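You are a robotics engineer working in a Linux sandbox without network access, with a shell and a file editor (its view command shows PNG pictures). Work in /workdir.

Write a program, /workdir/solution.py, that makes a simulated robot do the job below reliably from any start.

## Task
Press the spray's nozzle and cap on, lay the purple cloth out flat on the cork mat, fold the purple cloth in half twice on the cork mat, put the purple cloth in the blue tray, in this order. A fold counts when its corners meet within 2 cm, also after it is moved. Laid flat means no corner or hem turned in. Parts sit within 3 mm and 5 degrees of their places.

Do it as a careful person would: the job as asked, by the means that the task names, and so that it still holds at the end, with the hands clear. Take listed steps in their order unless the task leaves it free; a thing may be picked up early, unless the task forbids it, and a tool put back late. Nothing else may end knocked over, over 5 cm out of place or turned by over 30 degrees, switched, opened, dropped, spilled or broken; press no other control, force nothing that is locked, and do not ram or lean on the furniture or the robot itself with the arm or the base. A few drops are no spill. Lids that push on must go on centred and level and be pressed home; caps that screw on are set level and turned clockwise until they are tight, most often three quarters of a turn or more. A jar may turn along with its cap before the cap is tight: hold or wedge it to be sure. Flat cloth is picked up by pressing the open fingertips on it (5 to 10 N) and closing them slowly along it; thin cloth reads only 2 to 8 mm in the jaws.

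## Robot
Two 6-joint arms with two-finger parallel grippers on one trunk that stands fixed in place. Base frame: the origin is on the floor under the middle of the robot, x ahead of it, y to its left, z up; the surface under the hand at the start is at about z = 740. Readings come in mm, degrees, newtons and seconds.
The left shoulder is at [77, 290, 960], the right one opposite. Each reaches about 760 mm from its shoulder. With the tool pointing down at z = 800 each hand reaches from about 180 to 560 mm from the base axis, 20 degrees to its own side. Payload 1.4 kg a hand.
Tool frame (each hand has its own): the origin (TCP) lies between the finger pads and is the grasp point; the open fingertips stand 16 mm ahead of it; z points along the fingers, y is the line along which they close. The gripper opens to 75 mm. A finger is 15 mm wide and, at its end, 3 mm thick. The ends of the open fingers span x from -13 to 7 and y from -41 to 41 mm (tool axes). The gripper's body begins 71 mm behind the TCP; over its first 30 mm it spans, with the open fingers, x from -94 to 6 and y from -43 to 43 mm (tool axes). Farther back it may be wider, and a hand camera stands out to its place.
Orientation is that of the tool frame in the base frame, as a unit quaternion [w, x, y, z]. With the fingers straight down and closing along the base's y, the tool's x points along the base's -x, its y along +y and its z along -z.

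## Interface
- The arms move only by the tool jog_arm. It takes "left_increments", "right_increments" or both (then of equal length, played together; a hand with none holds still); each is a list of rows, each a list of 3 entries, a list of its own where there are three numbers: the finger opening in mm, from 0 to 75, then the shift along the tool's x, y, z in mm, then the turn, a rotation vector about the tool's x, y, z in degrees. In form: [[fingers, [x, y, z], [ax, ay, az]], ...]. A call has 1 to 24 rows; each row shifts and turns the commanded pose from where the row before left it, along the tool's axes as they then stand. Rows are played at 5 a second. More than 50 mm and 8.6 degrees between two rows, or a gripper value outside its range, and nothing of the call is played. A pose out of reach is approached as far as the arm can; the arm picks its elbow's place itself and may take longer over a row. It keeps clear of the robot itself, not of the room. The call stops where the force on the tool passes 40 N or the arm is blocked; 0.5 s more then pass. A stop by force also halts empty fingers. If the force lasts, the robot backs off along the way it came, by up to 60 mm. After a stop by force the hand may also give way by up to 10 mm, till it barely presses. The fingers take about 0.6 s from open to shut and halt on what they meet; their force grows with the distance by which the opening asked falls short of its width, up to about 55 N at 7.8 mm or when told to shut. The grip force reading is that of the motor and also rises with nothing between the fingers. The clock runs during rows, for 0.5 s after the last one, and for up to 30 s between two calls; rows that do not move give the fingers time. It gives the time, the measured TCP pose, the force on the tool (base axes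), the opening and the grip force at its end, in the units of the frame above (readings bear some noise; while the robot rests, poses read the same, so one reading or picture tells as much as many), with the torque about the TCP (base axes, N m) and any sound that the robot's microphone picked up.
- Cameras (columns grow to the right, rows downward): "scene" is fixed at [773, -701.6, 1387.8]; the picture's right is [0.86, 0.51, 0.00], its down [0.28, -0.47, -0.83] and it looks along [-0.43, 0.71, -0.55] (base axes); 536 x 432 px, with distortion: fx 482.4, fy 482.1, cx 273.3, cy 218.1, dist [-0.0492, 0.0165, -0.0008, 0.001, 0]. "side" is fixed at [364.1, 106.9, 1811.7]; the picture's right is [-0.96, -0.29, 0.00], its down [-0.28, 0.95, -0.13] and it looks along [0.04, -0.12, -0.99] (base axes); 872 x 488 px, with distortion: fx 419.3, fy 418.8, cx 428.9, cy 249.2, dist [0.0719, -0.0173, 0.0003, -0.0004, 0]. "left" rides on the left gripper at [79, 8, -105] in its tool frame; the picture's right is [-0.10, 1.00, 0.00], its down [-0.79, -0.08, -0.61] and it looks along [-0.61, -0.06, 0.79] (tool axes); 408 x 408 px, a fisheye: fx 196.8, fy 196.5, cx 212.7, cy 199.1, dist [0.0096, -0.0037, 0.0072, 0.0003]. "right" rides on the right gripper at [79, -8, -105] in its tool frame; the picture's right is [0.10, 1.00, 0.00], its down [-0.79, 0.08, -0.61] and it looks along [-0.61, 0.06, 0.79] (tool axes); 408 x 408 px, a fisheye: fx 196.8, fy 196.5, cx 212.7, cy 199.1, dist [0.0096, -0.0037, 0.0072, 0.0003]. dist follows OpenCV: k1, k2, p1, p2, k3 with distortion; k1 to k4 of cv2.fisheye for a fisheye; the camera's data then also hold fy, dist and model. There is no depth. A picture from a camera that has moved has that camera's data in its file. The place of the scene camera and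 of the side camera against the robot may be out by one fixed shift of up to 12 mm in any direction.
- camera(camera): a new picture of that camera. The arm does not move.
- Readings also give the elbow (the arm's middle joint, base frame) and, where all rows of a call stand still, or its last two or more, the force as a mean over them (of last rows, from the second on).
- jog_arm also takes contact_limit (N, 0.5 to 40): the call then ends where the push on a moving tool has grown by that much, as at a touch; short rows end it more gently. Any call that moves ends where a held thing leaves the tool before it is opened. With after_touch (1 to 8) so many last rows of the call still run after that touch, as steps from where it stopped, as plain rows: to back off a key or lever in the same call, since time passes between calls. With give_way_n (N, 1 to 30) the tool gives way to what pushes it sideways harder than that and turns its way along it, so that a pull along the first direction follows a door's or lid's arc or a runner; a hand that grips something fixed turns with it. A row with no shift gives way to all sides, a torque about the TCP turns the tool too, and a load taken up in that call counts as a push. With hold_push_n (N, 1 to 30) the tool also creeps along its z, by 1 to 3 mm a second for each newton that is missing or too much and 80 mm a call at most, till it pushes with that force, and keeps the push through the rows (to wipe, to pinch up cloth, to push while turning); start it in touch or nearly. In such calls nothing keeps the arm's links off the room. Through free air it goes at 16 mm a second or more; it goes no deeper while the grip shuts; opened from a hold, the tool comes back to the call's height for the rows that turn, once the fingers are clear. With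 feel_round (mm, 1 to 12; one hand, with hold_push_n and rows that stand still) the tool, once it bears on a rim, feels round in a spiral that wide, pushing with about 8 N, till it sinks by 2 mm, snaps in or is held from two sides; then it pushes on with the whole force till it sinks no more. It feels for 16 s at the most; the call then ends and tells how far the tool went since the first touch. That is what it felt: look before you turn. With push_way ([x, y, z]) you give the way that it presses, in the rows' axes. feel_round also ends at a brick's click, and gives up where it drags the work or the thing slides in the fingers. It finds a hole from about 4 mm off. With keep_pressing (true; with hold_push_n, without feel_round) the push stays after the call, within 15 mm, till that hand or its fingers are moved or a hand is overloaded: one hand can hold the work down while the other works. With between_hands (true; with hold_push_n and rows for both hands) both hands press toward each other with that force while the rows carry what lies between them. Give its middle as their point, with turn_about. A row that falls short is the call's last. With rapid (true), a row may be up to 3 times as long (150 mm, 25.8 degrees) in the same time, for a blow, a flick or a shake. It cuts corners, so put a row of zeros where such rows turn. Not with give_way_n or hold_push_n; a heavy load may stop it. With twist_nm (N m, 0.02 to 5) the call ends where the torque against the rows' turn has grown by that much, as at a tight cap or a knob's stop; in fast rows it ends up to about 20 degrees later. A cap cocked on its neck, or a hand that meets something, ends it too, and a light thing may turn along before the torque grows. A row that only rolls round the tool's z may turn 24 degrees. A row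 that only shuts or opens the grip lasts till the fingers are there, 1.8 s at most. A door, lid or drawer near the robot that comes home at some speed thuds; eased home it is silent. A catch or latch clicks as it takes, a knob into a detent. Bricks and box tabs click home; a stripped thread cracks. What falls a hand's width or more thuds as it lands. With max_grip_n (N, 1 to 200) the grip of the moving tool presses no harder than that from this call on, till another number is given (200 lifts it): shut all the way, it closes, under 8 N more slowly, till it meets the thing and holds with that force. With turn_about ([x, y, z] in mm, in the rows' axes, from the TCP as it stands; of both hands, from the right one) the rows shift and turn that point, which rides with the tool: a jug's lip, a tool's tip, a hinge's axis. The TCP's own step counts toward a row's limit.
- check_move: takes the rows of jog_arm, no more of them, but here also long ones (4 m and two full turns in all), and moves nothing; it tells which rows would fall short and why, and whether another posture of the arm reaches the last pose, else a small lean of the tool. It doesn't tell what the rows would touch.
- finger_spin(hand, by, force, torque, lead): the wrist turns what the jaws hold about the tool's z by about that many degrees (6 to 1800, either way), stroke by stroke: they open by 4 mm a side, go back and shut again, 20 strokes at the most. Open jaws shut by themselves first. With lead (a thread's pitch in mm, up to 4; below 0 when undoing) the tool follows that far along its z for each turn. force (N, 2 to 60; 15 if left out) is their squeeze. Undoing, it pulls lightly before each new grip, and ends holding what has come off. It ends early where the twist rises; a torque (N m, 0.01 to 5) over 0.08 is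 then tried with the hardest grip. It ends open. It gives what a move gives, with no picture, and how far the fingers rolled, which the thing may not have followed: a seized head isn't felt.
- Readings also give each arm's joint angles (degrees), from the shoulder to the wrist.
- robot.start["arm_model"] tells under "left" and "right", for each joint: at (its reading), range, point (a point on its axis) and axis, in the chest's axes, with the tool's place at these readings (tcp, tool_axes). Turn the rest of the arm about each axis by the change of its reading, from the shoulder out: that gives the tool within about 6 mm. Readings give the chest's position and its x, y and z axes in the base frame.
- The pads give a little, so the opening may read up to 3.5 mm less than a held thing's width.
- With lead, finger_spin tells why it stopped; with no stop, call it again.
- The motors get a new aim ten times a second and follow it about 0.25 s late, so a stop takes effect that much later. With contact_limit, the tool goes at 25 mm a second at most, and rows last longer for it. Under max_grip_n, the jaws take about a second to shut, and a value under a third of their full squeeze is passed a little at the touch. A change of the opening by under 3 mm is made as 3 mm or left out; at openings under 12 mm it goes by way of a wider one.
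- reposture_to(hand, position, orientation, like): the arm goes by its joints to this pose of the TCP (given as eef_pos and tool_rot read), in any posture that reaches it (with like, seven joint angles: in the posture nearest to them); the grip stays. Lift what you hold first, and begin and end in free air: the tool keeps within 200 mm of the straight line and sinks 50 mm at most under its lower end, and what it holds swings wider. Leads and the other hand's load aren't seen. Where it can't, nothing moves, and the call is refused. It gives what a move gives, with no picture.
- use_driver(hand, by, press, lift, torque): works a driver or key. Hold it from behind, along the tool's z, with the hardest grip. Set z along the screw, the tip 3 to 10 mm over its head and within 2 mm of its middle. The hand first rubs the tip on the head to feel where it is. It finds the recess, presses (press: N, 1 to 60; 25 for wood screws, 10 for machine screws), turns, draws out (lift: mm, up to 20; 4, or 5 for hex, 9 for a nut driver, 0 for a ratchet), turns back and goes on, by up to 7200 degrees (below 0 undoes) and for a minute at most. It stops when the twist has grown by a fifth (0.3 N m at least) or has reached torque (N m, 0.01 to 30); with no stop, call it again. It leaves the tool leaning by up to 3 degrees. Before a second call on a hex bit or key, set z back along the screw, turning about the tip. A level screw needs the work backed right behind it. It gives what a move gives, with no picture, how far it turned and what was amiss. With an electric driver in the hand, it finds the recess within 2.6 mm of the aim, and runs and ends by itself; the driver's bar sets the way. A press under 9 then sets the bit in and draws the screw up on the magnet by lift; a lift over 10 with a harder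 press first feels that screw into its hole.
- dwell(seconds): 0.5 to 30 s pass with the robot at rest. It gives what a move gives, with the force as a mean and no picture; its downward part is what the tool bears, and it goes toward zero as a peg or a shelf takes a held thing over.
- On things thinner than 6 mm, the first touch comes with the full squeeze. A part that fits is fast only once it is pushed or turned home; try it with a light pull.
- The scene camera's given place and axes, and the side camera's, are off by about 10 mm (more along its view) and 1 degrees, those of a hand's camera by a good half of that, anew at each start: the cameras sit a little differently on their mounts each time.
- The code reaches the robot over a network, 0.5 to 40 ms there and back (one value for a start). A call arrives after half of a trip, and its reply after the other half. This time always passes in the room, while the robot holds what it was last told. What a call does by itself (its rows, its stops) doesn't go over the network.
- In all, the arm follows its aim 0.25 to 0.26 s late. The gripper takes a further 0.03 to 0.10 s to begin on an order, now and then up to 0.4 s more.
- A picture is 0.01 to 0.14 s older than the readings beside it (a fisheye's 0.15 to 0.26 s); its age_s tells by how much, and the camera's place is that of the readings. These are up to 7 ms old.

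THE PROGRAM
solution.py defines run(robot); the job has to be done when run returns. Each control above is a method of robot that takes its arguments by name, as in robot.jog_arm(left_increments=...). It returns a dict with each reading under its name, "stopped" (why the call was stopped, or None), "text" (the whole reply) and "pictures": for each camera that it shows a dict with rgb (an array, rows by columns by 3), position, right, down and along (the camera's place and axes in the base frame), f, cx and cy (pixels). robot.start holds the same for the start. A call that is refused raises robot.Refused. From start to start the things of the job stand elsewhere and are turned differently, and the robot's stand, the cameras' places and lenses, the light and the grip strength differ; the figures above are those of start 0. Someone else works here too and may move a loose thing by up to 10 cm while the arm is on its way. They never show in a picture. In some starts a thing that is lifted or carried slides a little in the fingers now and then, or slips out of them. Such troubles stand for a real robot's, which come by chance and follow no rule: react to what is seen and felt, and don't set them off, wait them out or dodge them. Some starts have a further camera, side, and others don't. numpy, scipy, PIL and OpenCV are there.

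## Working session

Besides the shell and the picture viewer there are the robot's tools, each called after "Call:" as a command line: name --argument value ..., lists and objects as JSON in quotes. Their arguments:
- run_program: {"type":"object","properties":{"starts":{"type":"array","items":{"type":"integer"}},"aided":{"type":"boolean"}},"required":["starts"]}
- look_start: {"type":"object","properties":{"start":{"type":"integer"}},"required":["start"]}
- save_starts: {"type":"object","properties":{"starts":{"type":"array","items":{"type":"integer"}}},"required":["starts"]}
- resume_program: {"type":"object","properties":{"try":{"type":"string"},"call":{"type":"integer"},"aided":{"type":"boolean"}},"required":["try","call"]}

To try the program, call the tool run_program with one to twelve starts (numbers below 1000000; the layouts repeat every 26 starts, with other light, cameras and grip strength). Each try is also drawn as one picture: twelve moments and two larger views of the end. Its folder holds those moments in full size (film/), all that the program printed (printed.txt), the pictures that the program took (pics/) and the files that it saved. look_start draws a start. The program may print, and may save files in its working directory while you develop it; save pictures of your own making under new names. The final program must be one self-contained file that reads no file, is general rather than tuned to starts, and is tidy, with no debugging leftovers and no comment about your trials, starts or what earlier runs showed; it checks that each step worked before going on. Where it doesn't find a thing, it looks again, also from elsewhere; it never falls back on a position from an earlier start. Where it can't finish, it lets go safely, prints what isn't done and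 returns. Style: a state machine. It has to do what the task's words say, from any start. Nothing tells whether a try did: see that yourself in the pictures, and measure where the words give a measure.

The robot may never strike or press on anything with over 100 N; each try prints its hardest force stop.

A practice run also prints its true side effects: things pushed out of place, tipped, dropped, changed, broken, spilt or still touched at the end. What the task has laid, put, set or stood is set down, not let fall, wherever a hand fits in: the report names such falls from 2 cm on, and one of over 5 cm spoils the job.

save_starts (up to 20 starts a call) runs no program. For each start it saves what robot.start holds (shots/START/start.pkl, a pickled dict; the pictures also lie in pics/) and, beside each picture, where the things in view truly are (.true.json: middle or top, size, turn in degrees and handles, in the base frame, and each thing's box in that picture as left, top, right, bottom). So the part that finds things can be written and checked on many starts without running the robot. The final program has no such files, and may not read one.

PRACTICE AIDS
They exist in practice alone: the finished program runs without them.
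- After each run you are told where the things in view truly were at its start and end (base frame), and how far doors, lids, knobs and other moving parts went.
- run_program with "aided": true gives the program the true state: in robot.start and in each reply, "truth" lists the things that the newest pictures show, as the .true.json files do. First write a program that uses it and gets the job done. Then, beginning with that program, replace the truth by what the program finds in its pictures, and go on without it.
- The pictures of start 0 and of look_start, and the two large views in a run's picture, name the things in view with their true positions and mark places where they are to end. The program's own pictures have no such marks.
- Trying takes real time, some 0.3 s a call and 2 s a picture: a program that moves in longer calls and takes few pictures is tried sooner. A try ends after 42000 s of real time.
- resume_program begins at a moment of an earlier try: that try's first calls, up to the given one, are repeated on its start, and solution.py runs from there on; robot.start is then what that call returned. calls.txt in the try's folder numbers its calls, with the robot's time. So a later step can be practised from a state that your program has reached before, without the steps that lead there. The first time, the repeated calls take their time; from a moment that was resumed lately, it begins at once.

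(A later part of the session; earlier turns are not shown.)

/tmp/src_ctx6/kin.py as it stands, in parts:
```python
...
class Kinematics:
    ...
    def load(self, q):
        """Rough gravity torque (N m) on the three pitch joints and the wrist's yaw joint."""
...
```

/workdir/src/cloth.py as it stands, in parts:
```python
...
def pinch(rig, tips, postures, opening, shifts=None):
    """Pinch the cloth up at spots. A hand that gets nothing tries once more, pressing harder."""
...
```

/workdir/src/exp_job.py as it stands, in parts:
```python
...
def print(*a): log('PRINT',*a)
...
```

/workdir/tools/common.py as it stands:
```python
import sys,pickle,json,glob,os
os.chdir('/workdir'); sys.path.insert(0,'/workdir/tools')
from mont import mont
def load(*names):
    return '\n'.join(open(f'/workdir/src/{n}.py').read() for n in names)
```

```bash
cd /workdir; cat src/dev.py src/exp_base.py src/exp_job.py; cat tools/dev.sh tools/build.sh tools/story.py
```

```text
import types,pickle,os,io,builtins,traceback
np.set_printoptions(precision=1,suppress=True,linewidth=160)
_log=open('dev.txt','w')
NCALL=[0];CALLS=[]
def log(*a):
    builtins.print(f'[{NCALL[0]}]',*[np.round(x,2) if isinstance(x,float) else x for x in a],file=_log,flush=True)
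class Wrap:
    def __init__(s,robot): s.r=robot;s.start=robot.start;s.Refused=robot.Refused;s.truth={};s.note(robot.start);s.pics=[];s.rig=None
    def note(s,r):
        for t in r.get('truth') or []:
            if 'centre' in t or t['name'] not in s.truth: s.truth[t['name']]=t
    def __getattr__(s,n):
        def f(**k):
            r=getattr(s.r,n)(**k);NCALL[0]+=1;s.note(r)
            if n!='camera': CALLS.append((NCALL[0],n,k,{a:b for a,b in r.items() if a not in('pictures','truth','text')}))
            if r.get('stopped'): log('STOP',n,r['stopped'])
            for l in r.get('text','').split('\n'):
                if l and not l.startswith(('t:','left_','right_','chest','left joints','right joints','stopped in row','stops so far','hardest press')) and n!='camera': log('TEXT',l[:300])
            return r
        return f
SHOTS=[]
_View=View
class View(_View):
    def __init__(s,p):
        super().__init__(p); s.pic=p; s.n=NCALL[0]; s.tag=''
        w=W[0]
        if w is not None:
            s.truth=dict(w.truth)
            if w.rig is not None and w.rig.mat is not None: s.arms={a.side:(a.pose,a.width,a.q,a.model.camera_mount()) for a in w.rig.arms}
        SHOTS.append(s)
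        if len(SHOTS)>12: SHOTS[-12]=types.SimpleNamespace(**{k:v for k,v in SHOTS[-12].__dict__.items() if k!='image' and (k!='pic' or SHOTS[-12].tag or globals().get('ALLSHOTS'))})
W=[None]
def dump():
    rig=W[0].rig
    pickle.dump(({a:b for a,b in W[0].start.items() if a not in('pictures','truth','text')},CALLS),open('calls.pkl','wb'))
    pickle.dump(dict(mat=(rig.mat.centre,rig.mat.axes) if rig and rig.mat else None,shots=[{k:v for k,v in s.__dict__.items() if k in('pic','n','tag','truth','arms','origin','axes','mount')} for s in SHOTS if s.tag or globals().get('ALLSHOTS')]),open('shots.pkl','wb'))
def T(name):
    return [t for n,t in W[0].truth.items() if name in n][0]
def world(p):
    m=W[0].rig.mat
    return m.centre+(np.array(p,float)-MATTRUE[0])@m.axes.T
MATTRUE=[None]
class _P(pickle.Pickler):
    def persistent_id(s,o): return 'robot' if o is W[0] else None
    def reducer_override(s,o):
        if isinstance(o,type) and globals().get(o.__name__) is o and o.__name__ in MINE: return _cls,(o.__name__,)
        return NotImplemented
def _cls(n): return globals()[n]
def _enc(o,seen):
    if o is W[0]: return ('@robot',)
    if isinstance(o,type): return ('@cls',o.__name__)
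    if type(o).__name__ in MINE:
        if id(o) in seen: return ('@ref',id(o))
        seen.add(id(o)); return ('@obj',type(o).__name__,id(o),_enc({k:v for k,v in o.__dict__.items() if k not in('reply','pic','truth','seen','arms0','recheck')},seen))
    if isinstance(o,dict): return ('@dict',[(_enc(k,seen),_enc(v,seen)) for k,v in o.items()])
    if isinstance(o,list): return [_enc(v,seen) for v in o]
    if isinstance(o,tuple): return ('@tup',[_enc(v,seen) for v in o])
    return o
def _dec(o,seen):
    if isinstance(o,list): return [_dec(v,seen) for v in o]
    if isinstance(o,tuple):
        if o[0]=='@robot': return W[0]
        if o[0]=='@cls': return globals()[o[1]]
        if o[0]=='@ref': return seen[o[1]]
        if o[0]=='@tup': return tuple(_dec(v,seen) for v in o[1])
        if o[0]=='@dict': return {_dec(k,seen):_dec(v,seen) for k,v in o[1]}
        x=seen[o[2]]=object.__new__(globals()[o[1]]);x.__dict__.update(_dec(o[3],seen));return x
    return o
class _Mine:
    def __contains__(s,n): return isinstance(globals().get(n),type) and getattr(globals()[n],'__module__','')==Rig.__module__ and n!='Wrap'
MINE=_Mine()
def checkpoint(name,extra=None):
    rig=W[0].rig
    rig.left.play([None])
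    W[0].truth['@last']={k:v for k,v in LAST.items() if k in('prs','before')}
    pickle.dump((_enc((rig,extra),set()),NCALL[0],MATTRUE[0],W[0].truth),open(f'ck_{rig.reply["t"]:.1f}.pkl','wb'))
    log('CHECKPOINT',name,'t',rig.reply['t'],'call',NCALL[0])
def begin(robot):
    W[0]=w=Wrap(robot)
    if robot.start['t']>0:
        import glob
        fs=sorted(glob.glob(f'/workdir/runs/*/ck_{robot.start["t"]:.1f}.pkl'))
        for f in fs[::-1]:
            st,NCALL[0],MATTRUE[0],tr=pickle.load(open(f,'rb'))
            rig,extra=_dec(st,{})
            if norm(rig.right.kin.forward(rig.right.q)[0]-robot.start['right_eef_pos'])<1.5: break
        else: raise SystemExit('no checkpoint '+str(fs))
        w.truth={**tr,**w.truth};LAST.update(tr.get('@last',{}));w.rig=rig;[a.resync(False) for a in rig.arms];rig.reply=robot.start
        return rig,extra
    if 'cork mat' in w.truth: MATTRUE[0]=np.array(w.truth['cork mat']['top'])
    return None,None
def run(robot):
    rig,extra=begin(robot)
    try: experiment(W[0],rig,extra)
    except Exception:
        log(traceback.format_exc()); builtins.print('EXC',traceback.format_exc()[-100:])
    finally: dump()
import random
def tc(): return np.array([world(c) for c in T('cloth')['own_corners']])
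def yt(A): return int(heading(-A[:,0])),int(round(np.degrees(np.arcsin(-A[2,0]))))
def spy(tag):
    if MATTRUE[0] is None or not globals().get('SPY'): return
    W[0].rig.look('scene').tag=tag; log('   spy',tag,[(int(norm(tc()-tip_of(a.pose)).argmin()),ints(min(tc()-tip_of(a.pose),key=norm)),a.width) for a in W[0].rig.arms],ints(tc()))
LAST={}
import random
def LEAN():
    LAST['lean']=random.choice(globals().get('LEANS',[0.,25.])); return LAST['lean']
def before():
    if MATTRUE[0] is not None: LAST['before']=tc()
def px(plan,p): return tuple(np.int32(np.array(plan.xy.shape[:2])-1-(np.asarray(p)[:2]-plan.low))[::-1].tolist())
def save_top():
    im=LAST['im']; plan=LAST['plan']; c=LAST['c']
    u,v=px(plan,c); u=int(np.clip(u,240,im.shape[1]-240)); v=int(np.clip(v,220,im.shape[0]-220))
    out=im[v-220:v+220,u-240:u+240].copy()
    cv2.putText(out,LAST['text'],(5,432),0,.7,(0,255,255),2); cv2.imwrite(LAST['file'],out)
def mark(tips,unlike):
    for p in tips.values(): cv2.circle(LAST['im'],px(LAST['plan'],p),9,(0,255,0),2)
    LAST['text']+=f' u{unlike:.0f}'; save_top()
    if MATTRUE[0] is not None: log('   choose',round(unlike),[(int(norm(tc()-p).argmin()),int(norm(tc()-p).min())) for p in tips.values()])
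def show(o,q,tag):
    plan=o.plan; view=o.views[0]
    im=np.clip(plan.of(view,view.image,745)[::-1,::-1,::-1]*190,0,255).astype(np.uint8).copy()
    for p in o.points[::4]: cv2.circle(im,px(plan,p),0,(0,255,255),-1)
    for k in o.corners: cv2.putText(im,str(int(k.angle)),px(plan,k.point-k.inward*16),0,.55,(255,255,255),1)
    text=f'{tag} a{o.area:.2f}'
    log('   QUAD',tag,'area',round(o.area,3),'sides',q.sides,'gaps',q.gaps,'wob',round(q.wobble,1))
    if MATTRUE[0] is not None:
        C=tc(); t=T('cloth'); text+=f" o{t['lies_open']}"
        for i,p in enumerate(C):
            cv2.circle(im,px(plan,p),4,(0,0,255),-1);cv2.putText(im,f'{i}:{int(p[2]-743)}',px(plan,p+[-16,0,0]),0,.55,(0,0,255),1)
        log('   TRUE',tag,t['lies_open'],'top',t['top_z'],'sides',norm(C-np.roll(C,-1,0)).round(),'z',(C[:,2]-743).round())
        if tag=='fold1' and 'before' in LAST:
            B=LAST['before']; far=np.argsort(-B[:,0]); prs=[(i,min(far[2:],key=lambda j:abs(B[j,1]-B[i,1]))) for i in sorted(far[:2],key=lambda i:-B[i,1])]
            LAST['m1']=max(norm(C[i]-C[j]) for i,j in prs); LAST['prs']=prs; log('   MISS1',ints(prs),[ints(C[i]-C[j]) for i,j in prs])
            text+=' m'+str([int(norm(C[i]-C[j])) for i,j in prs])
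        if tag in('fold2','tray') and 'prs' in LAST:
            (a,b),(c,d)=LAST['prs']; m=int(norm(C[:,None]-C).max())
            log('   MISS2',tag,'max',m,'first',[ints(C[i]-C[j]) for i,j in LAST['prs']],'second',[ints(C[i]-C[j]) for i,j in ((c,a),(d,b))])
            text+=f' m{m}'; LAST['m2']=m
    LAST.update(im=im,plan=plan,text=text,c=o.centre,file=f'top_{NCALL[0]:04d}.png'); save_top()
    for v in o.views: v.tag='survey_'+tag
    closeups(q,tag)
PAR=dict(want1=0.,want2=0.,g3=0.,short=170.,long=30.,quarter=180.,skew=0.,taut=0,ease=-3.)
PROFS=dict(old=[(35.,30.),(0.,14.)],high=[(24.,75.),(7.,32.),(0.,12.)])
BASE=dict(jaws='t',jw=.3,depth=26.,open=44.,prof=PROFS['high'],ease=-3.)
PAR.update(BASE)
def draw(what,good=True):
    c=random.choice; v={}
    if not globals().get('DRAW'): return
    if what=='spread':
        PAR.update(BASE)
        if good:
            v=dict(c([dict(jaws='t',depth=26.,open=44.),dict(jaws='t',depth=20.,open=36.),dict(jaws='y',depth=24.,open=38.,jw=1.),dict(jaws='r',depth=26.,open=40.,jw=1.)]),p=c(['old','high','high']),ease=c([-8.,-3.]))
            PAR['prof']=PROFS[v['p']]
    if what=='fold1': v=dict(taut=c([0,-3.]),ease=-3.,want1=c([0.,4.]))
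    if what=='fold2': v=dict(skew=c([0.,8.,16.]),want2=4.)
    PAR.update(v); log('DRAW',what,v)
def ints(a): return str(np.round(a).astype(int).tolist()).replace(' ','')
def truehalves(arm,way):
    if MATTRUE[0] is None: return ''
    d=tc()-tip_of(arm.pose); return ints(d@way)+ints(d@np.cross(way,UP))
def rel(tag,arms,way,wish):
    if MATTRUE[0] is None or not globals().get('SPY'): return
    v=W[0].rig.look('scene'); v.tag=tag; d=tc()-at_height(np.mean([tip_of(a.pose) for a in arms],0),743)
    log('   ',tag,int(angle_between(arms[0].axes,wish)),'along',ints(d@way),'out',ints(d@np.cross(way,UP)),'z',ints(d[:,2]),'w',[a.width for a in arms])
def closeup(arm,point,yaw,tag):
    pts=at_height(point,787.)+45*np.stack([np.cos(np.radians(YAWS)),np.sin(np.radians(YAWS)),0*YAWS],-1)
    cost=np.abs(wrap(YAWS-yaw))+2*np.abs(TILTS-20)+strain(arm,pts,POSTURES,(0.,60.)); k=cost.argmin()
    if cost[k]>1000: return log('   no closeup')
    other=[a for a in arm.rig.arms if a is not arm][0]
    glide(arm.rig,{arm:(pts[k]+UP*70,POSTURES[k]),other:home(other)}); arm.move(pts[k],POSTURES[k]); v=arm.look(); v.tag='close_'+tag; arm.shift(UP*70)
def closeups(q,tag):
    rig=W[0].rig
    if not globals().get('CLOSE'): return
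    if tag=='fold1' and q.sides.min()<175:
        closeup(rig.left,q.corners[(q.corners@vec(1,1,0)).argmax()],-120,tag); closeup(rig.right,q.corners[(q.corners@vec(1,-1,0)).argmax()],120,tag)
    if tag=='fold2' and q.sides.max()<190:
        closeup(rig.right,q.corners[(q.corners@vec(1,-1,0)).argmax()],120,tag)
def next_variant():
    for i,v in enumerate(globals().get('VARIANTS',[])):
        try: os.mkdir(f'/tmp/var_{TAG}_{i}')
        except FileExistsError: continue
        PAR.update(v); log('VARIANT',v); return
def tag(v,t): v.tag=t
def tw(n): return world(T(n)['centre'])
def st(tag,*names):
    if MATTRUE[0] is None: return
    log('   ',tag,[(n,tw(n).round(1).tolist(),T(n).get('yaw'),T(n).get('tilt')) for n in names if any(n in k for k in W[0].truth)])
def misalign(arm,held,bottle):
    if MATTRUE[0] is None: return
    believed=arm.point+arm.axes@held.centre-bottle.centre; true=tw(held.name)-tw('bottle')+UP*13.5
    e=true-believed; a=unit(np.cross(arm.axes[:,1],UP))
    log('   MISALIGN ahead',round(e@a,1),'side',round(e@arm.axes[:,1],1),'z',round(e[2],1),yt(arm.axes))
def print(*a): log('PRINT',*a)
def experiment(w,rig,extra):
    G=globals()
    if rig is None: job=Job(w); w.rig=job.rig; name='calibrate'
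    else: job,name=extra
    name=(rig and G.get('FORCE')) or name
    state=getattr(job,name); next_variant()
    if not hasattr(job.rig,'tray'): job.rig.tray=None
    if rig is not None: job.recheck=job.look_at_cloth if job.rig.tray else job.locate_tray
    for a in job.rig.arms: a.__dict__.setdefault('empty',SHUT)
    if G.get('SHUTS') and rig is None:
        for i in range(99):
            try: os.mkdir(f'/tmp/var_{TAG}_s{i}'); G['SHUT']=SHUTS[i%len(SHUTS)]; log('SHUT',SHUT); break
            except FileExistsError: pass
    if not hasattr(job,'seen'):
        job.seen=survey(job.rig) if not job.loose and name!='look_at_cloth' else None
    now=lambda: getattr(job.rig,'reply',{'t':0})['t']
    try:
        while state and state.__name__ not in STOP and now()<G.get('TMAX',400):
            log('STATE',state.__name__,now())
            try: state=state()
            except (Failed,w.Refused) as e:
                log('FAILED',e); state=None if G.get('NOREC') else job.recover
            if state and state.__name__=='find_parts' and G.get('NOSPRAY'):
                job.loose=[]; job.rig.posts={'bottle':Bottle(tw('bottle')-UP*13.5).post}; state=job.locate_tray
            if state and state.__name__=='finish' and G.get('LOOP'): log('DONE',now()); job.visits={}; state=job.start_over('again',job.open_square)
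            if state and G.get('LOOP') and MATTRUE[0] is not None:
                if state.__name__=='fold_second' and LAST.get('m1',0)>20: state=job.start_over('miss1',job.open_strip)
                if state.__name__=='stow_cloth' and LAST.get('m2',0)>32: state=job.start_over('miss2',job.open_square)
            if state and state.__name__ in CHECK: checkpoint(state.__name__,(job,state.__name__))
    except GiveUp as e: job.stand_down(e)
    log('END',now(),job.visits)
#!/bin/bash
# usage: dev.sh "python settings"   (dev build of the state machine)
cd /workdir; (cat src/kin.py src/view.py src/calib.py src/arm.py src/plan.py src/parts.py src/spray.py src/clothsee.py src/cloth.py src/fold.py src/job.py src/main.py src/dev.py src/exp_base.py src/exp_job.py $EXTRA; echo "STOP=();CHECK=()"; echo "$1") > solution.py; python3 -m py_compile solution.py
#!/bin/bash
# usage: build.sh exp_file   (dev build)
cd /workdir; cat src/kin.py src/view.py src/calib.py src/arm.py $(for f in $EXTRA; do echo src/$f.py; done) src/dev.py src/exp_base.py $1 > solution.py; python3 -m py_compile solution.py
# usage: story.py RUN : one line per start with the outcomes in order, then the spread variants' statistics
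import re,glob,sys,numpy as np,collections
rows=[]
for d in sorted(glob.glob(f'/workdir/runs/{sys.argv[1]}_start*')):
    out=[];v={};prev=0;hang='';sh='';cur={}
    for l in open(d+'/dev.txt'):
        p=l.split()
        if len(p)<2: continue
        if p[1]=='SHUT': sh=p[2]
        if p[1]=='empty': sh+=' e'+''.join(p[2:])
        if p[1]=='DRAW': v=eval(l[l.index('{'):]); cur=dict(v,kind=p[2],shut=sh[:3],run=d[-12:],prev=prev,call=p[0])
        if p[1]=='choose': cur['d']=[x[1] for x in eval(l[l.index('[('):])]; cur['c']=[x[0] for x in eval(l[l.index('[('):])]
        if p[1]=='laid': cur['way']=float(p[2])
        if p[1]=='STATE' and p[2] in('fetch_cloth','open_strip','open_square'): out.append({'fe':'F','op':'O'}[p[2][:2]])
        if p[1]=='FAILED': out.append('!'+('grip' if 'did not get' in l else 'lost' if 'carried' in l else 'moved' if 'not where' in l else ' '.join(p[2:6]))); cur['fail']=out[-1]
        if p[1]=='TRUE' and p[2]=='look':
            prev=float(p[3]); out.append(f'{prev*100:.0f}'); cur['a']=prev; cur['z']=[float(x) for x in re.findall(r'-?\d+',l[l.index(' z '):])]
            if cur.get('kind')=='spread' and 'jaws' in cur: rows.append(cur)
            cur={}
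        if p[1]=='MISS1': m=[eval(x) for x in eval(l[l.index("['"):])]; out.append(f"\n      M1(t{v.get('taut')},w{v.get('want1')}){m}".replace(', ',','))
        if p[1]=='MISS2': out.append(f"\n      {p[2]}(s{v.get('skew')}) "+''.join(p[4:]).replace("'",'').replace('first',' ').replace('second',' '))
    print(d[-7:],sh,' '.join(out))
good=[r for r in rows if max(r.get('d',[99]))<40 and 'fail' not in r and (r['c'][0]-r['c'][1])%2]
for key in (lambda r:(r['jaws'],r['depth']),lambda r:r['p'],lambda r:r['ease'],lambda r:r['shut'],lambda r:r['way']):
    g=collections.defaultdict(list)
    for r in good: g[key(r)].append(r['a'])
    for k,a in sorted(g.items()): print(k,len(a),'mean %.3f med %.2f >=.94 %.2f'%(np.mean(a),np.median(a),np.mean(np.array(a)>=.94)))
print(collections.Counter((r['jaws'],r['depth'],r['shut'],r['fail']) for r in rows if 'fail' in r))
```

```bash
cd /workdir
grep -m6 -A3 "spy laid" runs/048_start3/dev.txt | cut -c1-260 | head -30; python3 - <<'E'
import json
for t in json.load(open('/workdir/shots/0/pics/000_scene.true.json')) if False else []: pass
import glob
f=glob.glob('/workdir/shots/0/**/*side*.true.json',recursive=True)[0]
d=json.load(open(f))
for t in (d if isinstance(d,list) else d['things']):
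    if 'cloth' in t['name']: print(t)
E
cat tools/ck.py; sed -n 1,60p src/kin.py | head -70
```

```text
[111]    spy laid [(0, '[-7,23,20]', 2.5), (2, '[-16,5,-10]', 3.6)] [[368,180,770],[519,-36,748],[356,-152,748],[507,-33,755]]
[114] STATE look_at_cloth 170.2
[119]    QUAD look area 0.36 sides [247.6 308.8 271.6 128.3] gaps [45.   9.6 32.9  6.6] wob 17.6
[119]    TRUE look 0.38 top 787.0 sides [266. 222. 217. 249.] z [ 8.  5.  7. 13.]
--
[143]    spy laid [(0, '[-9,42,-3]', 2.5), (3, '[24,-7,9]', 2.2)] [[589,151,749],[405,136,744],[369,-144,744],[619,-117,761]]
[146] STATE look_at_cloth 224.4
[151]    QUAD look area 0.73 sides [263.4 238.6 222.4 289.2] gaps [ 8.6 14.1 15.3 13.5] wob 36.6
[151]    TRUE look 0.74 top 772.0 sides [221. 283. 270. 275.] z [22.  1.  1.  1.]
--
[173]    spy laid [(1, '[-17,8,-11]', 1.7), (2, '[-16,-2,9]', 2.0)] [[645,140,744],[355,114,744],[365,-109,763],[626,-158,744]]
[176] STATE look_at_cloth 276.1
[181]    QUAD look area 0.93 sides [274.2 295.4 293.2 282.3] gaps [3.2 4.5 3.9 2.9] wob 6.7
[181]    TRUE look 0.95 top 762.0 sides [288. 286. 272. 298.] z [1. 4. 1. 1.]
--
[205]    spy laid [(0, '[6,15,4]', 2.0), (3, '[27,-6,1]', 2.2)] [[602,138,754],[339,143,747],[335,-142,744],[620,-133,752]]
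[208] STATE look_at_cloth 329.3
[213]    QUAD look area 0.95 sides [289.2 285.8 293.1 293.5] gaps [10.8  2.3  3.9  3.6] wob 9.3
[213]    TRUE look 0.97 top 758.0 sides [288. 286. 287. 287.] z [1. 4. 1. 2.]
--
[402]    spy laid [(0, '[-9,27,14]', 2.2), (3, '[-6,17,-10]', 5.0)] [[365,129,769],[498,-30,744],[360,-71,744],[364,-88,744]]
[405] STATE look_at_cloth 611.3
[410]    QUAD look area 0.25 sides [250.3 190.3  53.6 355.1] gaps [44.9 14.7  3.6 52.5] wob 18.5
[410]    TRUE look 0.28 top 792.0 sides [214. 144.  18. 226.] z [2. 1. 1. 1.]
--
[438]    spy laid [(0, '[-6,41,-1]', 3.4), (1, '[-2,0,-9]', 2.5)] [[587,127,748],[593,-79,744],[438,-75,745],[416,-16,748]]
[441] STATE look_at_cloth 673.9
[446]    QUAD look area 0.44 sides [246.3 165.2 232.5 152.9] gaps [ 9.4 22.9  5.9 13. ] wob 30.8
[446]    TRUE look 0.47 top 779.0 sides [198. 167.  63. 232.] z [8. 1. 2. 5.]
{'name': 'purple cloth', 'centre': [371.0, 322.0, 759.0], 'corners': [[265.0, 312.0, 750.0], [336.0, 253.0, 767.0], [451.0, 321.0, 743.0], [381.0, 419.0, 741.0]], 'top_z': 801.0, 'own_corners': [[451.0, 321.0, 743.0], [423.0, 248.0, 741.0], [302.0, 335.0, 741.0], [381.0, 419.0, 741.0]], 'lies_open': 0.24, 'box': [369, 356, 445, 436]}
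from common import *
import os
_cwd=os.getcwd(); os.chdir('/tmp'); exec(open('/workdir/solution.py').read()); os.chdir(_cwd)
def log(*a): print(*[np.round(x,2) if isinstance(x,float) else x for x in a])
def ck(run,k=-1):
    fs=sorted(glob.glob(f'/workdir/runs/{run}/ck_*.pkl'),key=lambda f:float(f.split('ck_')[1][:-4]))
    s,n,MATTRUE[0],tr=pickle.load(open(fs[k],'rb')); rig,extra=_dec(s,{}); return rig,extra
def shots(run):
    d=pickle.load(open(glob.glob(f'/workdir/runs/{run}')[0]+'/shots.pkl','rb'));out=[]
    for s in d['shots']:
        v=_View(s['pic']);v.__dict__.update(s);v.bgr=np.ascontiguousarray(s['pic']['rgb'][...,::-1]);out.append(v)
    mat=Mat(d['mat'][0],0);mat.axes=d['mat'][1]
    return out,mat
def tru(v,mat,name,key='centre'):
    t=[t for n,t in v.truth.items() if name in n][0]
    return mat.centre+(np.array(t[key],float)-v.truth['cork mat']['top'])@mat.axes.T
def over(v,part,col,im,k=3):
    for p in v.project(part.contour(v)[0]): cv2.circle(im,tuple(np.int32((p+.5)*k)),1,col,-1)
def crop(v,parts,half=70,k=3):
    im=cv2.resize(v.bgr,None,fx=k,fy=k,interpolation=cv2.INTER_CUBIC)
    for p,c in zip(parts,[(0,0,255),(0,255,0),(255,0,0)]): over(v,p,c,im,k)
    u,w=np.int32(v.project(parts[0].centre)*k); im=cv2.copyMakeBorder(im,*[half*k]*4,0)
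    return im[w:w+2*half*k,u:u+2*half*k].copy()
import time

import cv2
import numpy as np
from scipy import ndimage
from scipy.optimize import least_squares
from scipy.spatial.transform import Rotation

# ---------------------------------------------------------------- geometry

UP = np.array([0.0, 0.0, 1.0])
TOOL_DOWN = np.diag([-1.0, 1.0, -1.0])


def vec(*values):
    return np.array(values, float)


def norm(v):
    return np.linalg.norm(v, axis=-1)


def unit(v):
    return np.asarray(v, float) / np.maximum(norm(v), 1e-9)[..., None]


def wrap(degrees):
    return (degrees + 180.0) % 360.0 - 180.0


def rot(axis, degrees):
    """Rotation matrices about the x, y or z axis (0, 1, 2)."""
    angle = np.radians(degrees)
    m = np.zeros(np.shape(angle) + (3, 3))
    i, j = (axis + 1) % 3, (axis + 2) % 3
    m[..., axis, axis] = 1.0
    m[..., i, i] = m[..., j, j] = np.cos(angle)
    m[..., j, i] = np.sin(angle)
    m[..., i, j] = -m[..., j, i]
    return m


def from_rotvec(degrees):
    return Rotation.from_rotvec(np.array(degrees, float), degrees=True).as_matrix()


def to_rotvec(matrix):
    return Rotation.from_matrix(matrix).as_rotvec(degrees=True)


def apply(matrix, v):
    return (matrix @ np.asarray(v, float)[..., None])[..., 0]


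def heading(v):
    return np.degrees(np.arctan2(v[..., 1], v[..., 0]))


def along(degrees):
    angle = np.radians(degrees)
```

```bash
cd /workdir; sed -n 60,138p src/kin.py; cat > /tmp/held.py <<'E'
import re,glob,numpy as np,collections
rows=[]
for d in sorted(glob.glob('/workdir/runs/048_start*')):
    cur=None
    for l in open(d+'/dev.txt'):
        p=l.split()
        if len(p)<2: continue
        if p[1]=='DRAW': v=eval(l[l.index('{'):]); cur=dict(v,run=d[-7:])
        if cur is None: continue
        if p[1]=='choose': cur['d']=eval(l[l.index('[('):])
        if p[1]=='laid': cur['way']=float(p[2])
        if p[1]=='spy' and p[2]=='laid':
            s=l[l.index('[('):]; a=eval(s[:s.index(')]')+2]); cur['rel']=[(i,eval(x),w) for i,x,w in a]; cur['C']=np.array(eval(s[s.index(')]')+2:]))
        if p[1]=='TRUE' and p[2]=='look' and 'rel' in cur and 'jaws' in cur:
            z=[float(x) for x in re.findall(r'-?\d+',l[l.index(' z '):])]
            if max(x[1] for x in cur['d'])<36 and float(p[3])>.85: rows.append((cur['jaws'],cur['depth'],cur['way'],[r[1] for r in cur['rel']],[z[r[0]] for r in cur['rel']],[z[i] for i in range(4) if i not in [r[0] for r in cur['rel']]],p[3]))
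            cur=None
for r in sorted(rows): print(*[str(x).replace(' ','') for x in r])
E
python3 /tmp/held.py
```

```text
    angle = np.radians(degrees)
    return np.stack([np.cos(angle), np.sin(angle), np.zeros_like(angle)], -1)


def at_height(point, z):
    return vec(point[0], point[1], z)


def tool_axes(yaw, tilt, lean=0.0):
    """The tool pointing down, tilted forward toward the heading yaw; the jaws close across it."""
    return rot(2, yaw) @ rot(0, lean) @ rot(1, -np.asarray(tilt, float)) @ TOOL_DOWN


class Kinematics:
    """Closed-form model of one arm; joints are yaw, shoulder, elbow, wrist pitch, yaw, roll."""

    SHOULDER_OUT, UPPER, FORE, FORE_UP, WRIST = 20.0, 264.0, 245.0, 60.0, 74.0
    TCP = vec(44.0, 0.0, 166.3)

    def __init__(self, model, chest):
        self.base = vec(model["point"][0][0], model["point"][0][1], chest[2])
        self.sign = -np.sign(model["axis"][0][2])
        self.limits = np.delete(np.array(model["range"], float), 2, axis=0)

    def chain(self, q):
        """Shoulder, elbow, two wrist points, TCP and the tool's axes."""
        q = np.moveaxis(q, -1, 0)
        turn = rot(2, -self.sign * q[0])
        shoulder = self.base + turn[..., 0] * self.SHOULDER_OUT
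        elbow = shoulder + (turn @ rot(1, q[1]))[..., 2] * self.UPPER
        wrist = elbow + turn @ rot(1, q[1] + q[2] - 90.0) @ vec(self.FORE, 0.0, self.FORE_UP)
        frame = turn @ rot(1, q[1] + q[2] + q[3] - 180.0)
        hand = wrist - frame[..., 2] * self.WRIST
        axes = frame @ rot(0, self.sign * (q[4] - 90.0)) @ rot(2, self.sign * q[5]) @ TOOL_DOWN
        return shoulder, elbow, wrist, hand, hand + axes @ self.TCP, axes

    def forward(self, q):
        return self.chain(q)[4:]

    def inverse(self, point, axes):
        """Joint angles for poses; where the arm is too short, it is left nearly straight."""
        hand = point - axes @ self.TCP - self.base
        yaw = heading(hand)
        local = rot(2, -yaw) @ axes @ TOOL_DOWN
        side = -np.degrees(np.arcsin(np.clip(local[..., 1, 2], -1.0, 1.0)))
        pitch = np.arctan2(local[..., 0, 2], local[..., 2, 2])
        roll = np.degrees(np.arctan2(local[..., 1, 0], local[..., 1, 1]))
        r = norm(hand[..., :2]) - self.SHOULDER_OUT + self.WRIST * np.sin(pitch)
        z = hand[..., 2] + self.WRIST * np.cos(pitch)
        fore = np.hypot(self.FORE, self.FORE_UP)
        bend = np.arccos(np.clip((r * r + z * z - self.UPPER ** 2 - fore ** 2) / (2 * self.UPPER * fore), -1, 0.9925))
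        shoulder = np.degrees(np.arctan2(r, z) - np.arctan2(fore * np.sin(bend), self.UPPER + fore * np.cos(bend)))
        elbow = np.degrees(bend + np.arctan2(self.FORE_UP, self.FORE))
        return np.stack([-self.sign * yaw, shoulder, elbow, wrap(np.degrees(pitch) + 180.0 - shoulder - elbow),
                         90.0 + self.sign * side, self.sign * roll], -1)

    def margin(self, q):
        """Degrees left to the nearest joint limit or to a straight elbow."""
        ends = np.minimum(q - self.limits[:, 0], self.limits[:, 1] - q).min(-1)
        return np.minimum(ends, (q[..., 2] - 26.0) / 2.0)

    def deflection(self, q, softness):
        """The tool's shift and turn for each newton that pushes its fingertips up."""
        points, axes = self.forward(np.vstack([q, q + 0.01 * np.eye(6)]))
        twists = np.hstack([points[1:] - points[0], to_rotvec(axes[1:] @ axes[0].T)]) / 0.01
        tips = points[:, 2] + 14.0 * axes[:, 2, 2]
        return (softness * np.degrees(tips[1:] - tips[0]) / 10.0) @ twists

    def load(self, q):
        """Rough gravity torque (N m) on the three pitch joints and the wrist's yaw joint."""
        shoulder, elbow, wrist, hand, _, axes = self.chain(q)
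        masses = [(1.4, (shoulder + elbow) / 2), (1.0, (elbow + wrist) / 2), (0.8, (wrist + hand) / 2),
                  (0.7, hand + axes[..., 2] * 60.0)]
        out = along(-self.sign * q[..., 0])
        across = np.cross(out, UP) * self.sign
        levers = [(shoulder, out), (elbow, out), (wrist, out), (hand, across)]
        return np.stack([sum(m * ((p - pivot) * way).sum(-1) for m, p in masses[i:]) * 0.0098
                         for i, (pivot, way) in enumerate(levers)], -1)

r 26.0 -1.0 [[-15,-15,0],[4,-2,12]] [1.0,5.0] [10.0,5.0] 0.91
r 26.0 -1.0 [[-7,-8,-2],[2,0,-1]] [1.0,1.0] [2.0,20.0] 0.87
r 26.0 -1.0 [[-2,-2,21],[-2,5,-1]] [15.0,1.0] [5.0,14.0] 0.95
r 26.0 -1.0 [[-2,1,-5],[9,-4,13]] [6.0,14.0] [1.0,12.0] 0.95
r 26.0 -1.0 [[0,-2,-2],[-4,6,-1]] [1.0,1.0] [1.0,1.0] 0.94
r 26.0 -1.0 [[0,-2,2],[-2,6,0]] [1.0,4.0] [1.0,1.0] 0.95
r 26.0 -1.0 [[1,-2,1],[-10,24,13]] [1.0,10.0] [5.0,8.0] 0.89
r 26.0 -1.0 [[4,2,10],[-4,6,8]] [1.0,8.0] [11.0,3.0] 0.97
r 26.0 1.0 [[-1,-3,1],[5,2,-13]] [1.0,11.0] [1.0,14.0] 0.91
r 26.0 1.0 [[0,0,-8],[13,15,12]] [4.0,15.0] [1.0,9.0] 0.88
r 26.0 1.0 [[2,-1,8],[1,5,-1]] [2.0,1.0] [1.0,5.0] 0.95
r 26.0 1.0 [[17,7,8],[-1,5,6]] [1.0,9.0] [1.0,1.0] 0.95
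t 20.0 -1.0 [[-16,14,7],[-3,-15,4]] [8.0,1.0] [5.0,1.0] 0.97
t 20.0 -1.0 [[-8,5,-7],[-12,-10,12]] [1.0,13.0] [2.0,1.0] 0.87
t 20.0 1.0 [[9,-1,1],[8,3,6]] [3.0,9.0] [1.0,1.0] 0.96
t 20.0 1.0 [[11,-4,1],[12,-15,1]] [1.0,3.0] [8.0,4.0] 0.97
t 20.0 1.0 [[12,-6,14],[5,-13,-6]] [8.0,7.0] [3.0,7.0] 0.97
t 20.0 1.0 [[12,8,-4],[13,-11,-6]] [1.0,1.0] [1.0,6.0] 0.96
t 20.0 1.0 [[13,11,20],[24,-15,-7]] [6.0,1.0] [1.0,1.0] 0.96
t 26.0 -1.0 [[-21,2,9],[-28,-11,11]] [6.0,6.0] [1.0,1.0] 0.94
t 26.0 -1.0 [[-21,20,7],[-13,-22,1]] [1.0,2.0] [10.0,17.0] 0.87
t 26.0 -1.0 [[-17,-11,-3],[3,-6,9]] [1.0,13.0] [1.0,9.0] 0.89
t 26.0 -1.0 [[-10,-14,10],[3,-4,-3]] [1.0,4.0] [6.0,1.0] 0.93
t 26.0 -1.0 [[4,22,0],[-9,-1,-9]] [2.0,1.0] [2.0,9.0] 0.92
t 26.0 -1.0 [[6,3,-8],[-19,-17,9]] [1.0,6.0] [5.0,4.0] 0.93
t 26.0 1.0 [[-12,10,-10],[12,-26,6]] [1.0,9.0] [1.0,4.0] 0.92
t 26.0 1.0 [[-3,20,11],[21,-10,-4]] [13.0,5.0] [1.0,9.0] 0.86
t 26.0 1.0 [[6,15,4],[27,-6,1]] [1.0,2.0] [4.0,1.0] 0.97
t 26.0 1.0 [[9,4,-7],[22,-14,2]] [1.0,3.0] [1.0,6.0] 0.92
t 26.0 1.0 [[9,23,19],[18,-14,-7]] [6.0,5.0] [6.0,1.0] 0.96
t 26.0 1.0 [[13,6,9],[4,1,-5]] [1.0,1.0] [1.0,11.0] 0.94
t 26.0 1.0 [[16,28,9],[-8,2,-20]] [4.0,1.0] [6.0,1.0] 0.88
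t 26.0 1.0 [[17,7,14],[-4,18,4]] [1.0,4.0] [6.0,1.0] 0.86
t 26.0 1.0 [[17,17,4],[26,-7,4]] [1.0,7.0] [1.0,7.0] 0.97
t 26.0 1.0 [[18,-2,-1],[15,1,9]] [1.0,2.0] [1.0,1.0] 0.93
y 24.0 -1.0 [[-18,-1,-5],[-9,-8,-5]] [8.0,5.0] [1.0,5.0] 0.88
y 24.0 -1.0 [[-17,8,-11],[-16,-2,9]] [4.0,1.0] [1.0,1.0] 0.95
y 24.0 -1.0 [[-16,8,-9],[-19,6,-4]] [4.0,1.0] [9.0,12.0] 0.91
y 24.0 -1.0 [[-10,5,-10],[-13,-16,10]] [2.0,3.0] [8.0,1.0] 0.93
y 24.0 -1.0 [[-4,0,-15],[4,-16,4]] [1.0,1.0] [7.0,14.0] 0.89
y 24.0 -1.0 [[-2,-9,-12],[-16,4,-1]] [1.0,5.0] [6.0,14.0] 0.89
y 24.0 -1.0 [[0,-1,-4],[-13,3,-10]] [1.0,1.0] [16.0,1.0] 0.94
y 24.0 -1.0 [[3,1,-7],[-23,-4,-4]] [1.0,2.0] [1.0,11.0] 0.94
y 24.0 -1.0 [[9,13,-7],[-8,-17,-3]] [3.0,1.0] [1.0,1.0] 0.87
y 24.0 1.0 [[-13,28,-3],[24,-1,2]] [1.0,2.0] [8.0,7.0] 0.89
y 24.0 1.0 [[-10,21,-4],[22,2,6]] [12.0,6.0] [1.0,9.0] 0.96
y 24.0 1.0 [[-3,-8,-7],[6,2,-1]] [1.0,4.0] [8.0,11.0] 0.97
y 24.0 1.0 [[-2,-7,-10],[24,-3,1]] [1.0,9.0] [4.0,4.0] 0.97
y 24.0 1.0 [[5,20,-4],[20,1,1]] [12.0,3.0] [1.0,12.0] 0.94
y 24.0 1.0 [[10,11,-3],[5,-5,-9]] [3.0,1.0] [1.0,1.0] 0.89
y 24.0 1.0 [[10,13,-6],[15,-8,-4]] [9.0,2.0] [7.0,1.0] 0.95
y 24.0 1.0 [[13,13,-11],[15,1,7]] [3.0,1.0] [3.0,1.0] 0.86
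y 24.0 1.0 [[15,7,-1],[14,-13,4]] [3.0,9.0] [1.0,7.0] 0.98
```

```bash
cd /workdir; cat tools/fake.py tools/force.py tools/smoke.py; cat view/summ.txt | cut -c1-200 | head -30
```

```text
# kinematic stand-in robot with a flat painted cloth, for catching code errors and unreachable plans
exec(open('/workdir/tools/ck.py').read())
class Fake:
    class Refused(Exception): pass
    def __init__(s,n,poly):
        s.start=pickle.load(open(f'/workdir/shots/{n}/start.pkl','rb')); s.start.pop('truth',None)
        import json
        s.mat=np.array([t for t in json.load(open(f'/workdir/shots/{n}/pics/000_scene.true.json'))['things'] if 'cork' in t['name']][0]['top'])
        s.poly=poly; s.t=0; s.kin={};s.pose={};s.mount={};s.w={}; s.bad=0
        for a in('left','right'):
            s.kin[a]=Kinematics(s.start['arm_model'][a],s.start['chest position'])
            s.pose[a]=s.kin[a].forward(np.delete(np.array(s.start[a+'_joint angles']),2)); v=_View(s.start['pictures'][a])
            p,A=s.pose[a]; s.mount[a]=A.T@(v.origin-p),A.T@v.axes; s.w[a]=75.
    def jog_arm(s,**k):
        for a in s.kin:
            for g,d,r in k.get(a+'_increments',[]):
                assert norm(np.array(d))<=50 and norm(np.array(r))<=8.6
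                p,A=s.pose[a]; s.pose[a]=p+A@d,A@from_rotvec(r); s.w[a]=max(g,2.5) if s.pose[a][0][2]<800 or s.w[a]==2.5 else g
                m=s.kin[a].margin(s.kin[a].inverse(*s.pose[a]))
                if m<-2: print('   FAKE out of reach',a,s.pose[a][0],round(m,1))
            if 'hold_push_n' in k and a+'_increments' in k: s.pose[a]=tip_pose(at_height(tip_of(s.pose[a]),745),s.pose[a][1])
        s.t+=.5+.2*max(len(k.get(a+'_increments',[])) for a in s.kin)
        r=dict(t=s.t,stopped=None,text='')
        for a in s.kin:
            r.update({a+'_joint angles':np.insert(s.kin[a].inverse(*s.pose[a]),2,0),a+'_eef_pos':s.pose[a][0],a+'_grip_width':s.w[a],a+'_ft_force':[0,0,0]})
        return r
    def camera(s,camera):
        pic=dict(s.start['pictures'][camera])
        if camera in s.kin:
            p,A=s.pose[camera]; R=A@s.mount[camera][1]; pic.update(position=p+A@s.mount[camera][0],right=R[:,0],down=R[:,1],along=R[:,2])
        v=_View(pic); h,w=v.image.shape[:2]; P=v.on_plane(np.stack(np.meshgrid(np.arange(0,w,.5)-.25,np.arange(0,h,.5)-.25),-1),743)[...,:2]-s.mat[:2]
        im=np.full(P.shape[:2]+(3,),190,np.uint8); im[(np.abs(P)<MAT_HALF).all(-1)]=(170,122,78)
        for poly,col in ((np.array([[85,220],[305,220],[305,440],[85,440]]),(60,110,180)),(np.array(s.poly),(150,110,195))):
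            M=np.zeros((1600,1600),np.uint8); cv2.fillPoly(M,[np.int32(poly[:,::-1]+800)],1); I=np.clip(np.round(P+800),0,1599).astype(int); im[M[I[...,0],I[...,1]]>0]=col
        pic['rgb']=cv2.resize(im,(w,h),interpolation=cv2.INTER_AREA); return dict(pictures={camera:pic})
def make(n,poly):
    f=Fake(n,poly); W[0]=w=Wrap(f); job=Job(w); w.rig=job.rig; job.loose=[]
    job.rig.mat=Mat(f.mat,0.)
    for a in job.rig.arms: a.empty=1.2; a.model.x[:]=0; a.model.learn=lambda *k:None
    glide(job.rig,{a:home(a) for a in job.rig.arms})
    return f,job
def step(state):
    t=time.process_time()
    try: nxt=state()
    except Failed as e: print('FAILED',state.__name__,e); return None
    print('>>',state.__name__,'->',nxt and nxt.__name__,'cpu',round(time.process_time()-t,1)); return nxt
os.chdir('/tmp')
# usage: force.py layout state flat|strip|stripx|quarter [PAR overrides]  : one state against the fake robot
exec(open('/workdir/tools/fake.py').read())
import sys
print=builtins.print
def log(*a):
    if str(a[0]).strip() not in('hover','QUAD','halves','tray'): print(*[np.round(x,1) if isinstance(x,float) else x for x in a])
def rel(tag,arms,way,wish): print('   ',tag,int(angle_between(arms[0].axes,wish)),end='')
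def show(*a): pass
def spy(t): pass
def mark(*a): pass
def rect(c,hx,hy,yaw=0): return (np.array([[hx,hy],[-hx,hy],[-hx,-hy],[hx,-hy]])@rot(2,yaw)[:2,:2].T+c[:2])
if len(sys.argv)>4: PAR.update(eval(sys.argv[4]))
for n in map(int,sys.argv[1].split(',')):
    f,job=make(n,[[0,0]]*4); rig=job.rig; m=rig.mat.centre; print('=====',n,m)
    f.poly=dict(flat=rect(work_place(rig)-m,148,148,2),strip=rect(vec(max(m[0]-140,355)+62,work_place(rig)[1],0)-m,73,148,-2),stripx=rect(vec(-25,0,0),148,73,-2),
      quarter=rect(vec(min(m[0],470)-20,m[1]+150,0)-62*along(105.)-m,73,73,20))[sys.argv[3]]
    job.rig.tray=Tray(m+[195,330,0],0.); job.seen=survey(rig); step(getattr(job,sys.argv[2]))
# runs the whole dev run() against the fake robot with a fake truth, to catch code errors
exec(open('/workdir/tools/fake.py').read())
import json,sys
n=int(sys.argv[1]) if len(sys.argv)>1 else 0
def rect(c,hx,hy,yaw=0): return (np.array([[hx,hy],[-hx,hy],[-hx,-hy],[hx,-hy]])@rot(2,yaw)[:2,:2].T+c[:2])
f=Fake(n,rect(vec(0,0,0),148,148,2)); things=json.load(open(f'/workdir/shots/{n}/pics/000_scene.true.json'))['things']; f.start['truth']=things; m=f.mat
def wrapstate(name,poly):
    g=getattr(Job,name)
    def h(self):
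        r=g(self); f.poly=poly; return r
    h.__name__=name; setattr(Job,name,h)
wrapstate('fold_first',rect(vec(max(m[0]-140,355)+62,m[1],0)-m,73,148,-2)); wrapstate('fold_second',rect(vec(min(m[0],470)-20,m[1]+150,0)-62*Job.LANE-m,73,73,20))
wrapstate('stow_cloth',rect(vec(190,330,0),73,73,20)); wrapstate('check_tray',rect(vec(0,0,0),100,148,2))
def cal(self):
    self.rig.mat=Mat(f.mat,0.)
    for a in self.rig.arms: a.model.x[:]=0; a.model.learn=lambda *k:None
    glide(self.rig,{a:home(a) for a in self.rig.arms}); return self.find_parts
cal.__name__='calibrate'; Job.calibrate=cal
import types as _t
_log=open('/tmp/dev.txt','w')
def log(*a): builtins.print(*a,file=_log,flush=True)
CHECK=STOP=(); NOSPRAY=1; TMAX=float(sys.argv[2]) if len(sys.argv)>2 else 260; run(f)
L=open('/tmp/dev.txt').read().split('\n'); builtins.print([l.split()[1] for l in L if l.startswith('STATE')]); builtins.print('\n'.join(l for l in L if 'FAILED' in l or 'Error' in l or 'File' in l or 'END' in l))
== 0 ['scene', 'right', 'left', 'side'] [309.4, 124.9, 998.0] [270.6, -447.6, 996.5] [0.0, -0.1, 960.1] scene [ 773.  -701.6 1387.8] (432, 536) (408, 408)
    screen spray bottle [486.0, -245.0, 797.0] [42.0, 42.0, 113.0] -74.0 0
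    black spray nozzle [389.0, -268.0, 748.0] [14.0, 14.0, 16.0] 77.0 0
    teal spray cap [341.0, -250.0, 753.0] [26.0, 26.0, 36.0] 71.0 90
    purple cloth [371.0, 322.0, 759.0] 801.0 0.24 [[451.0, 321.0, 743.0], [423.0, 248.0, 741.0], [302.0, 335.0, 741.0], [381.0, 419.0, 741.0]]
    cork mat [438.0, -20.0, 743.0] [370.0, 350.0] -90.0 None
    blue tray [633.0, 310.0, 744.0] [212.0, 212.0] -90.0 None
    others: [('new display', [391.0, -406.0, 755.0])] 11
== 1 ['scene', 'right', 'left', 'side'] [305.6, 134.4, 998.4] [248.7, -469.5, 1018.5] [-0.1, -0.0, 960.0] scene [ 761.7 -589.1 1614. ] (432, 536) (408, 408)
    screen spray bottle [488.0, -296.0, 797.0] [42.0, 42.0, 113.0] 156.0 0
    black spray nozzle [517.0, -355.0, 748.0] [14.0, 14.0, 16.0] 59.0 0
    teal spray cap [403.0, -334.0, 753.0] [26.0, 26.0, 36.0] -171.0 90
    purple cloth [458.0, 277.0, 761.0] 801.0 0.3 [[535.0, 284.0, 752.0], [497.0, 222.0, 741.0], [389.0, 252.0, 741.0], [397.0, 376.0, 741.0]]
    cork mat [538.0, -70.0, 743.0] [370.0, 350.0] -90.0 None
    blue tray [733.0, 260.0, 744.0] [212.0, 212.0] -90.0 None
    others: [('new display', [491.0, -456.0, 755.0])] 10
== 2 ['scene', 'right', 'left', 'side'] [299.2, 151.7, 997.9] [268.9, -448.3, 1025.4] [0.0, -0.1, 960.1] scene [ 720.5 -547.7 1547.8] (432, 536) (408, 408)
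    screen spray bottle [296.0, -282.0, 797.0] [42.0, 42.0, 113.0] -51.0 0
    black spray nozzle [410.0, -270.0, 748.0] [14.0, 14.0, 16.0] 41.0 0
    teal spray cap [606.0, -227.0, 753.0] [26.0, 26.0, 36.0] -101.0 90
    purple cloth [356.0, 263.0, 757.0] 798.0 0.32 [[438.0, 274.0, 742.0], [401.0, 203.0, 741.0], [280.0, 263.0, 741.0], [301.0, 387.0, 741.0]]
    cork mat [388.0, -20.0, 743.0] [370.0, 350.0] -90.0 None
    blue tray [583.0, 310.0, 755.0] [220.0, 220.0, 30.0] -90.0 0
    others: [('new display', [341.0, -406.0, 755.0])] 12
== 3 ['scene', 'right', 'left', 'side'] [259.8, 84.3, 998.1] [259.5, -464.0, 998.2] [0.1, -0.0, 959.9] scene [ 867.5 -652.3 1473.6] (432, 536) (408, 408)
    screen spray bottle [352.0, -407.0, 797.0] [42.0, 42.0, 113.0] -98.0 0
    black spray nozzle [435.0, -234.0, 748.0] [14.0, 14.0, 16.0] -66.0 0
    teal spray cap [425.0, -281.0, 753.0] [26.0, 26.0, 36.0] -25.0 90
    purple cloth [435.0, 336.0, 760.0] 798.0 0.24 [[512.0, 374.0, 743.0], [502.0, 288.0, 742.0], [373.0, 289.0, 741.0], [401.0, 379.0, 793.0]]
    cork mat [488.0, -20.0, 743.0] [370.0, 350.0] -90.0 None
```

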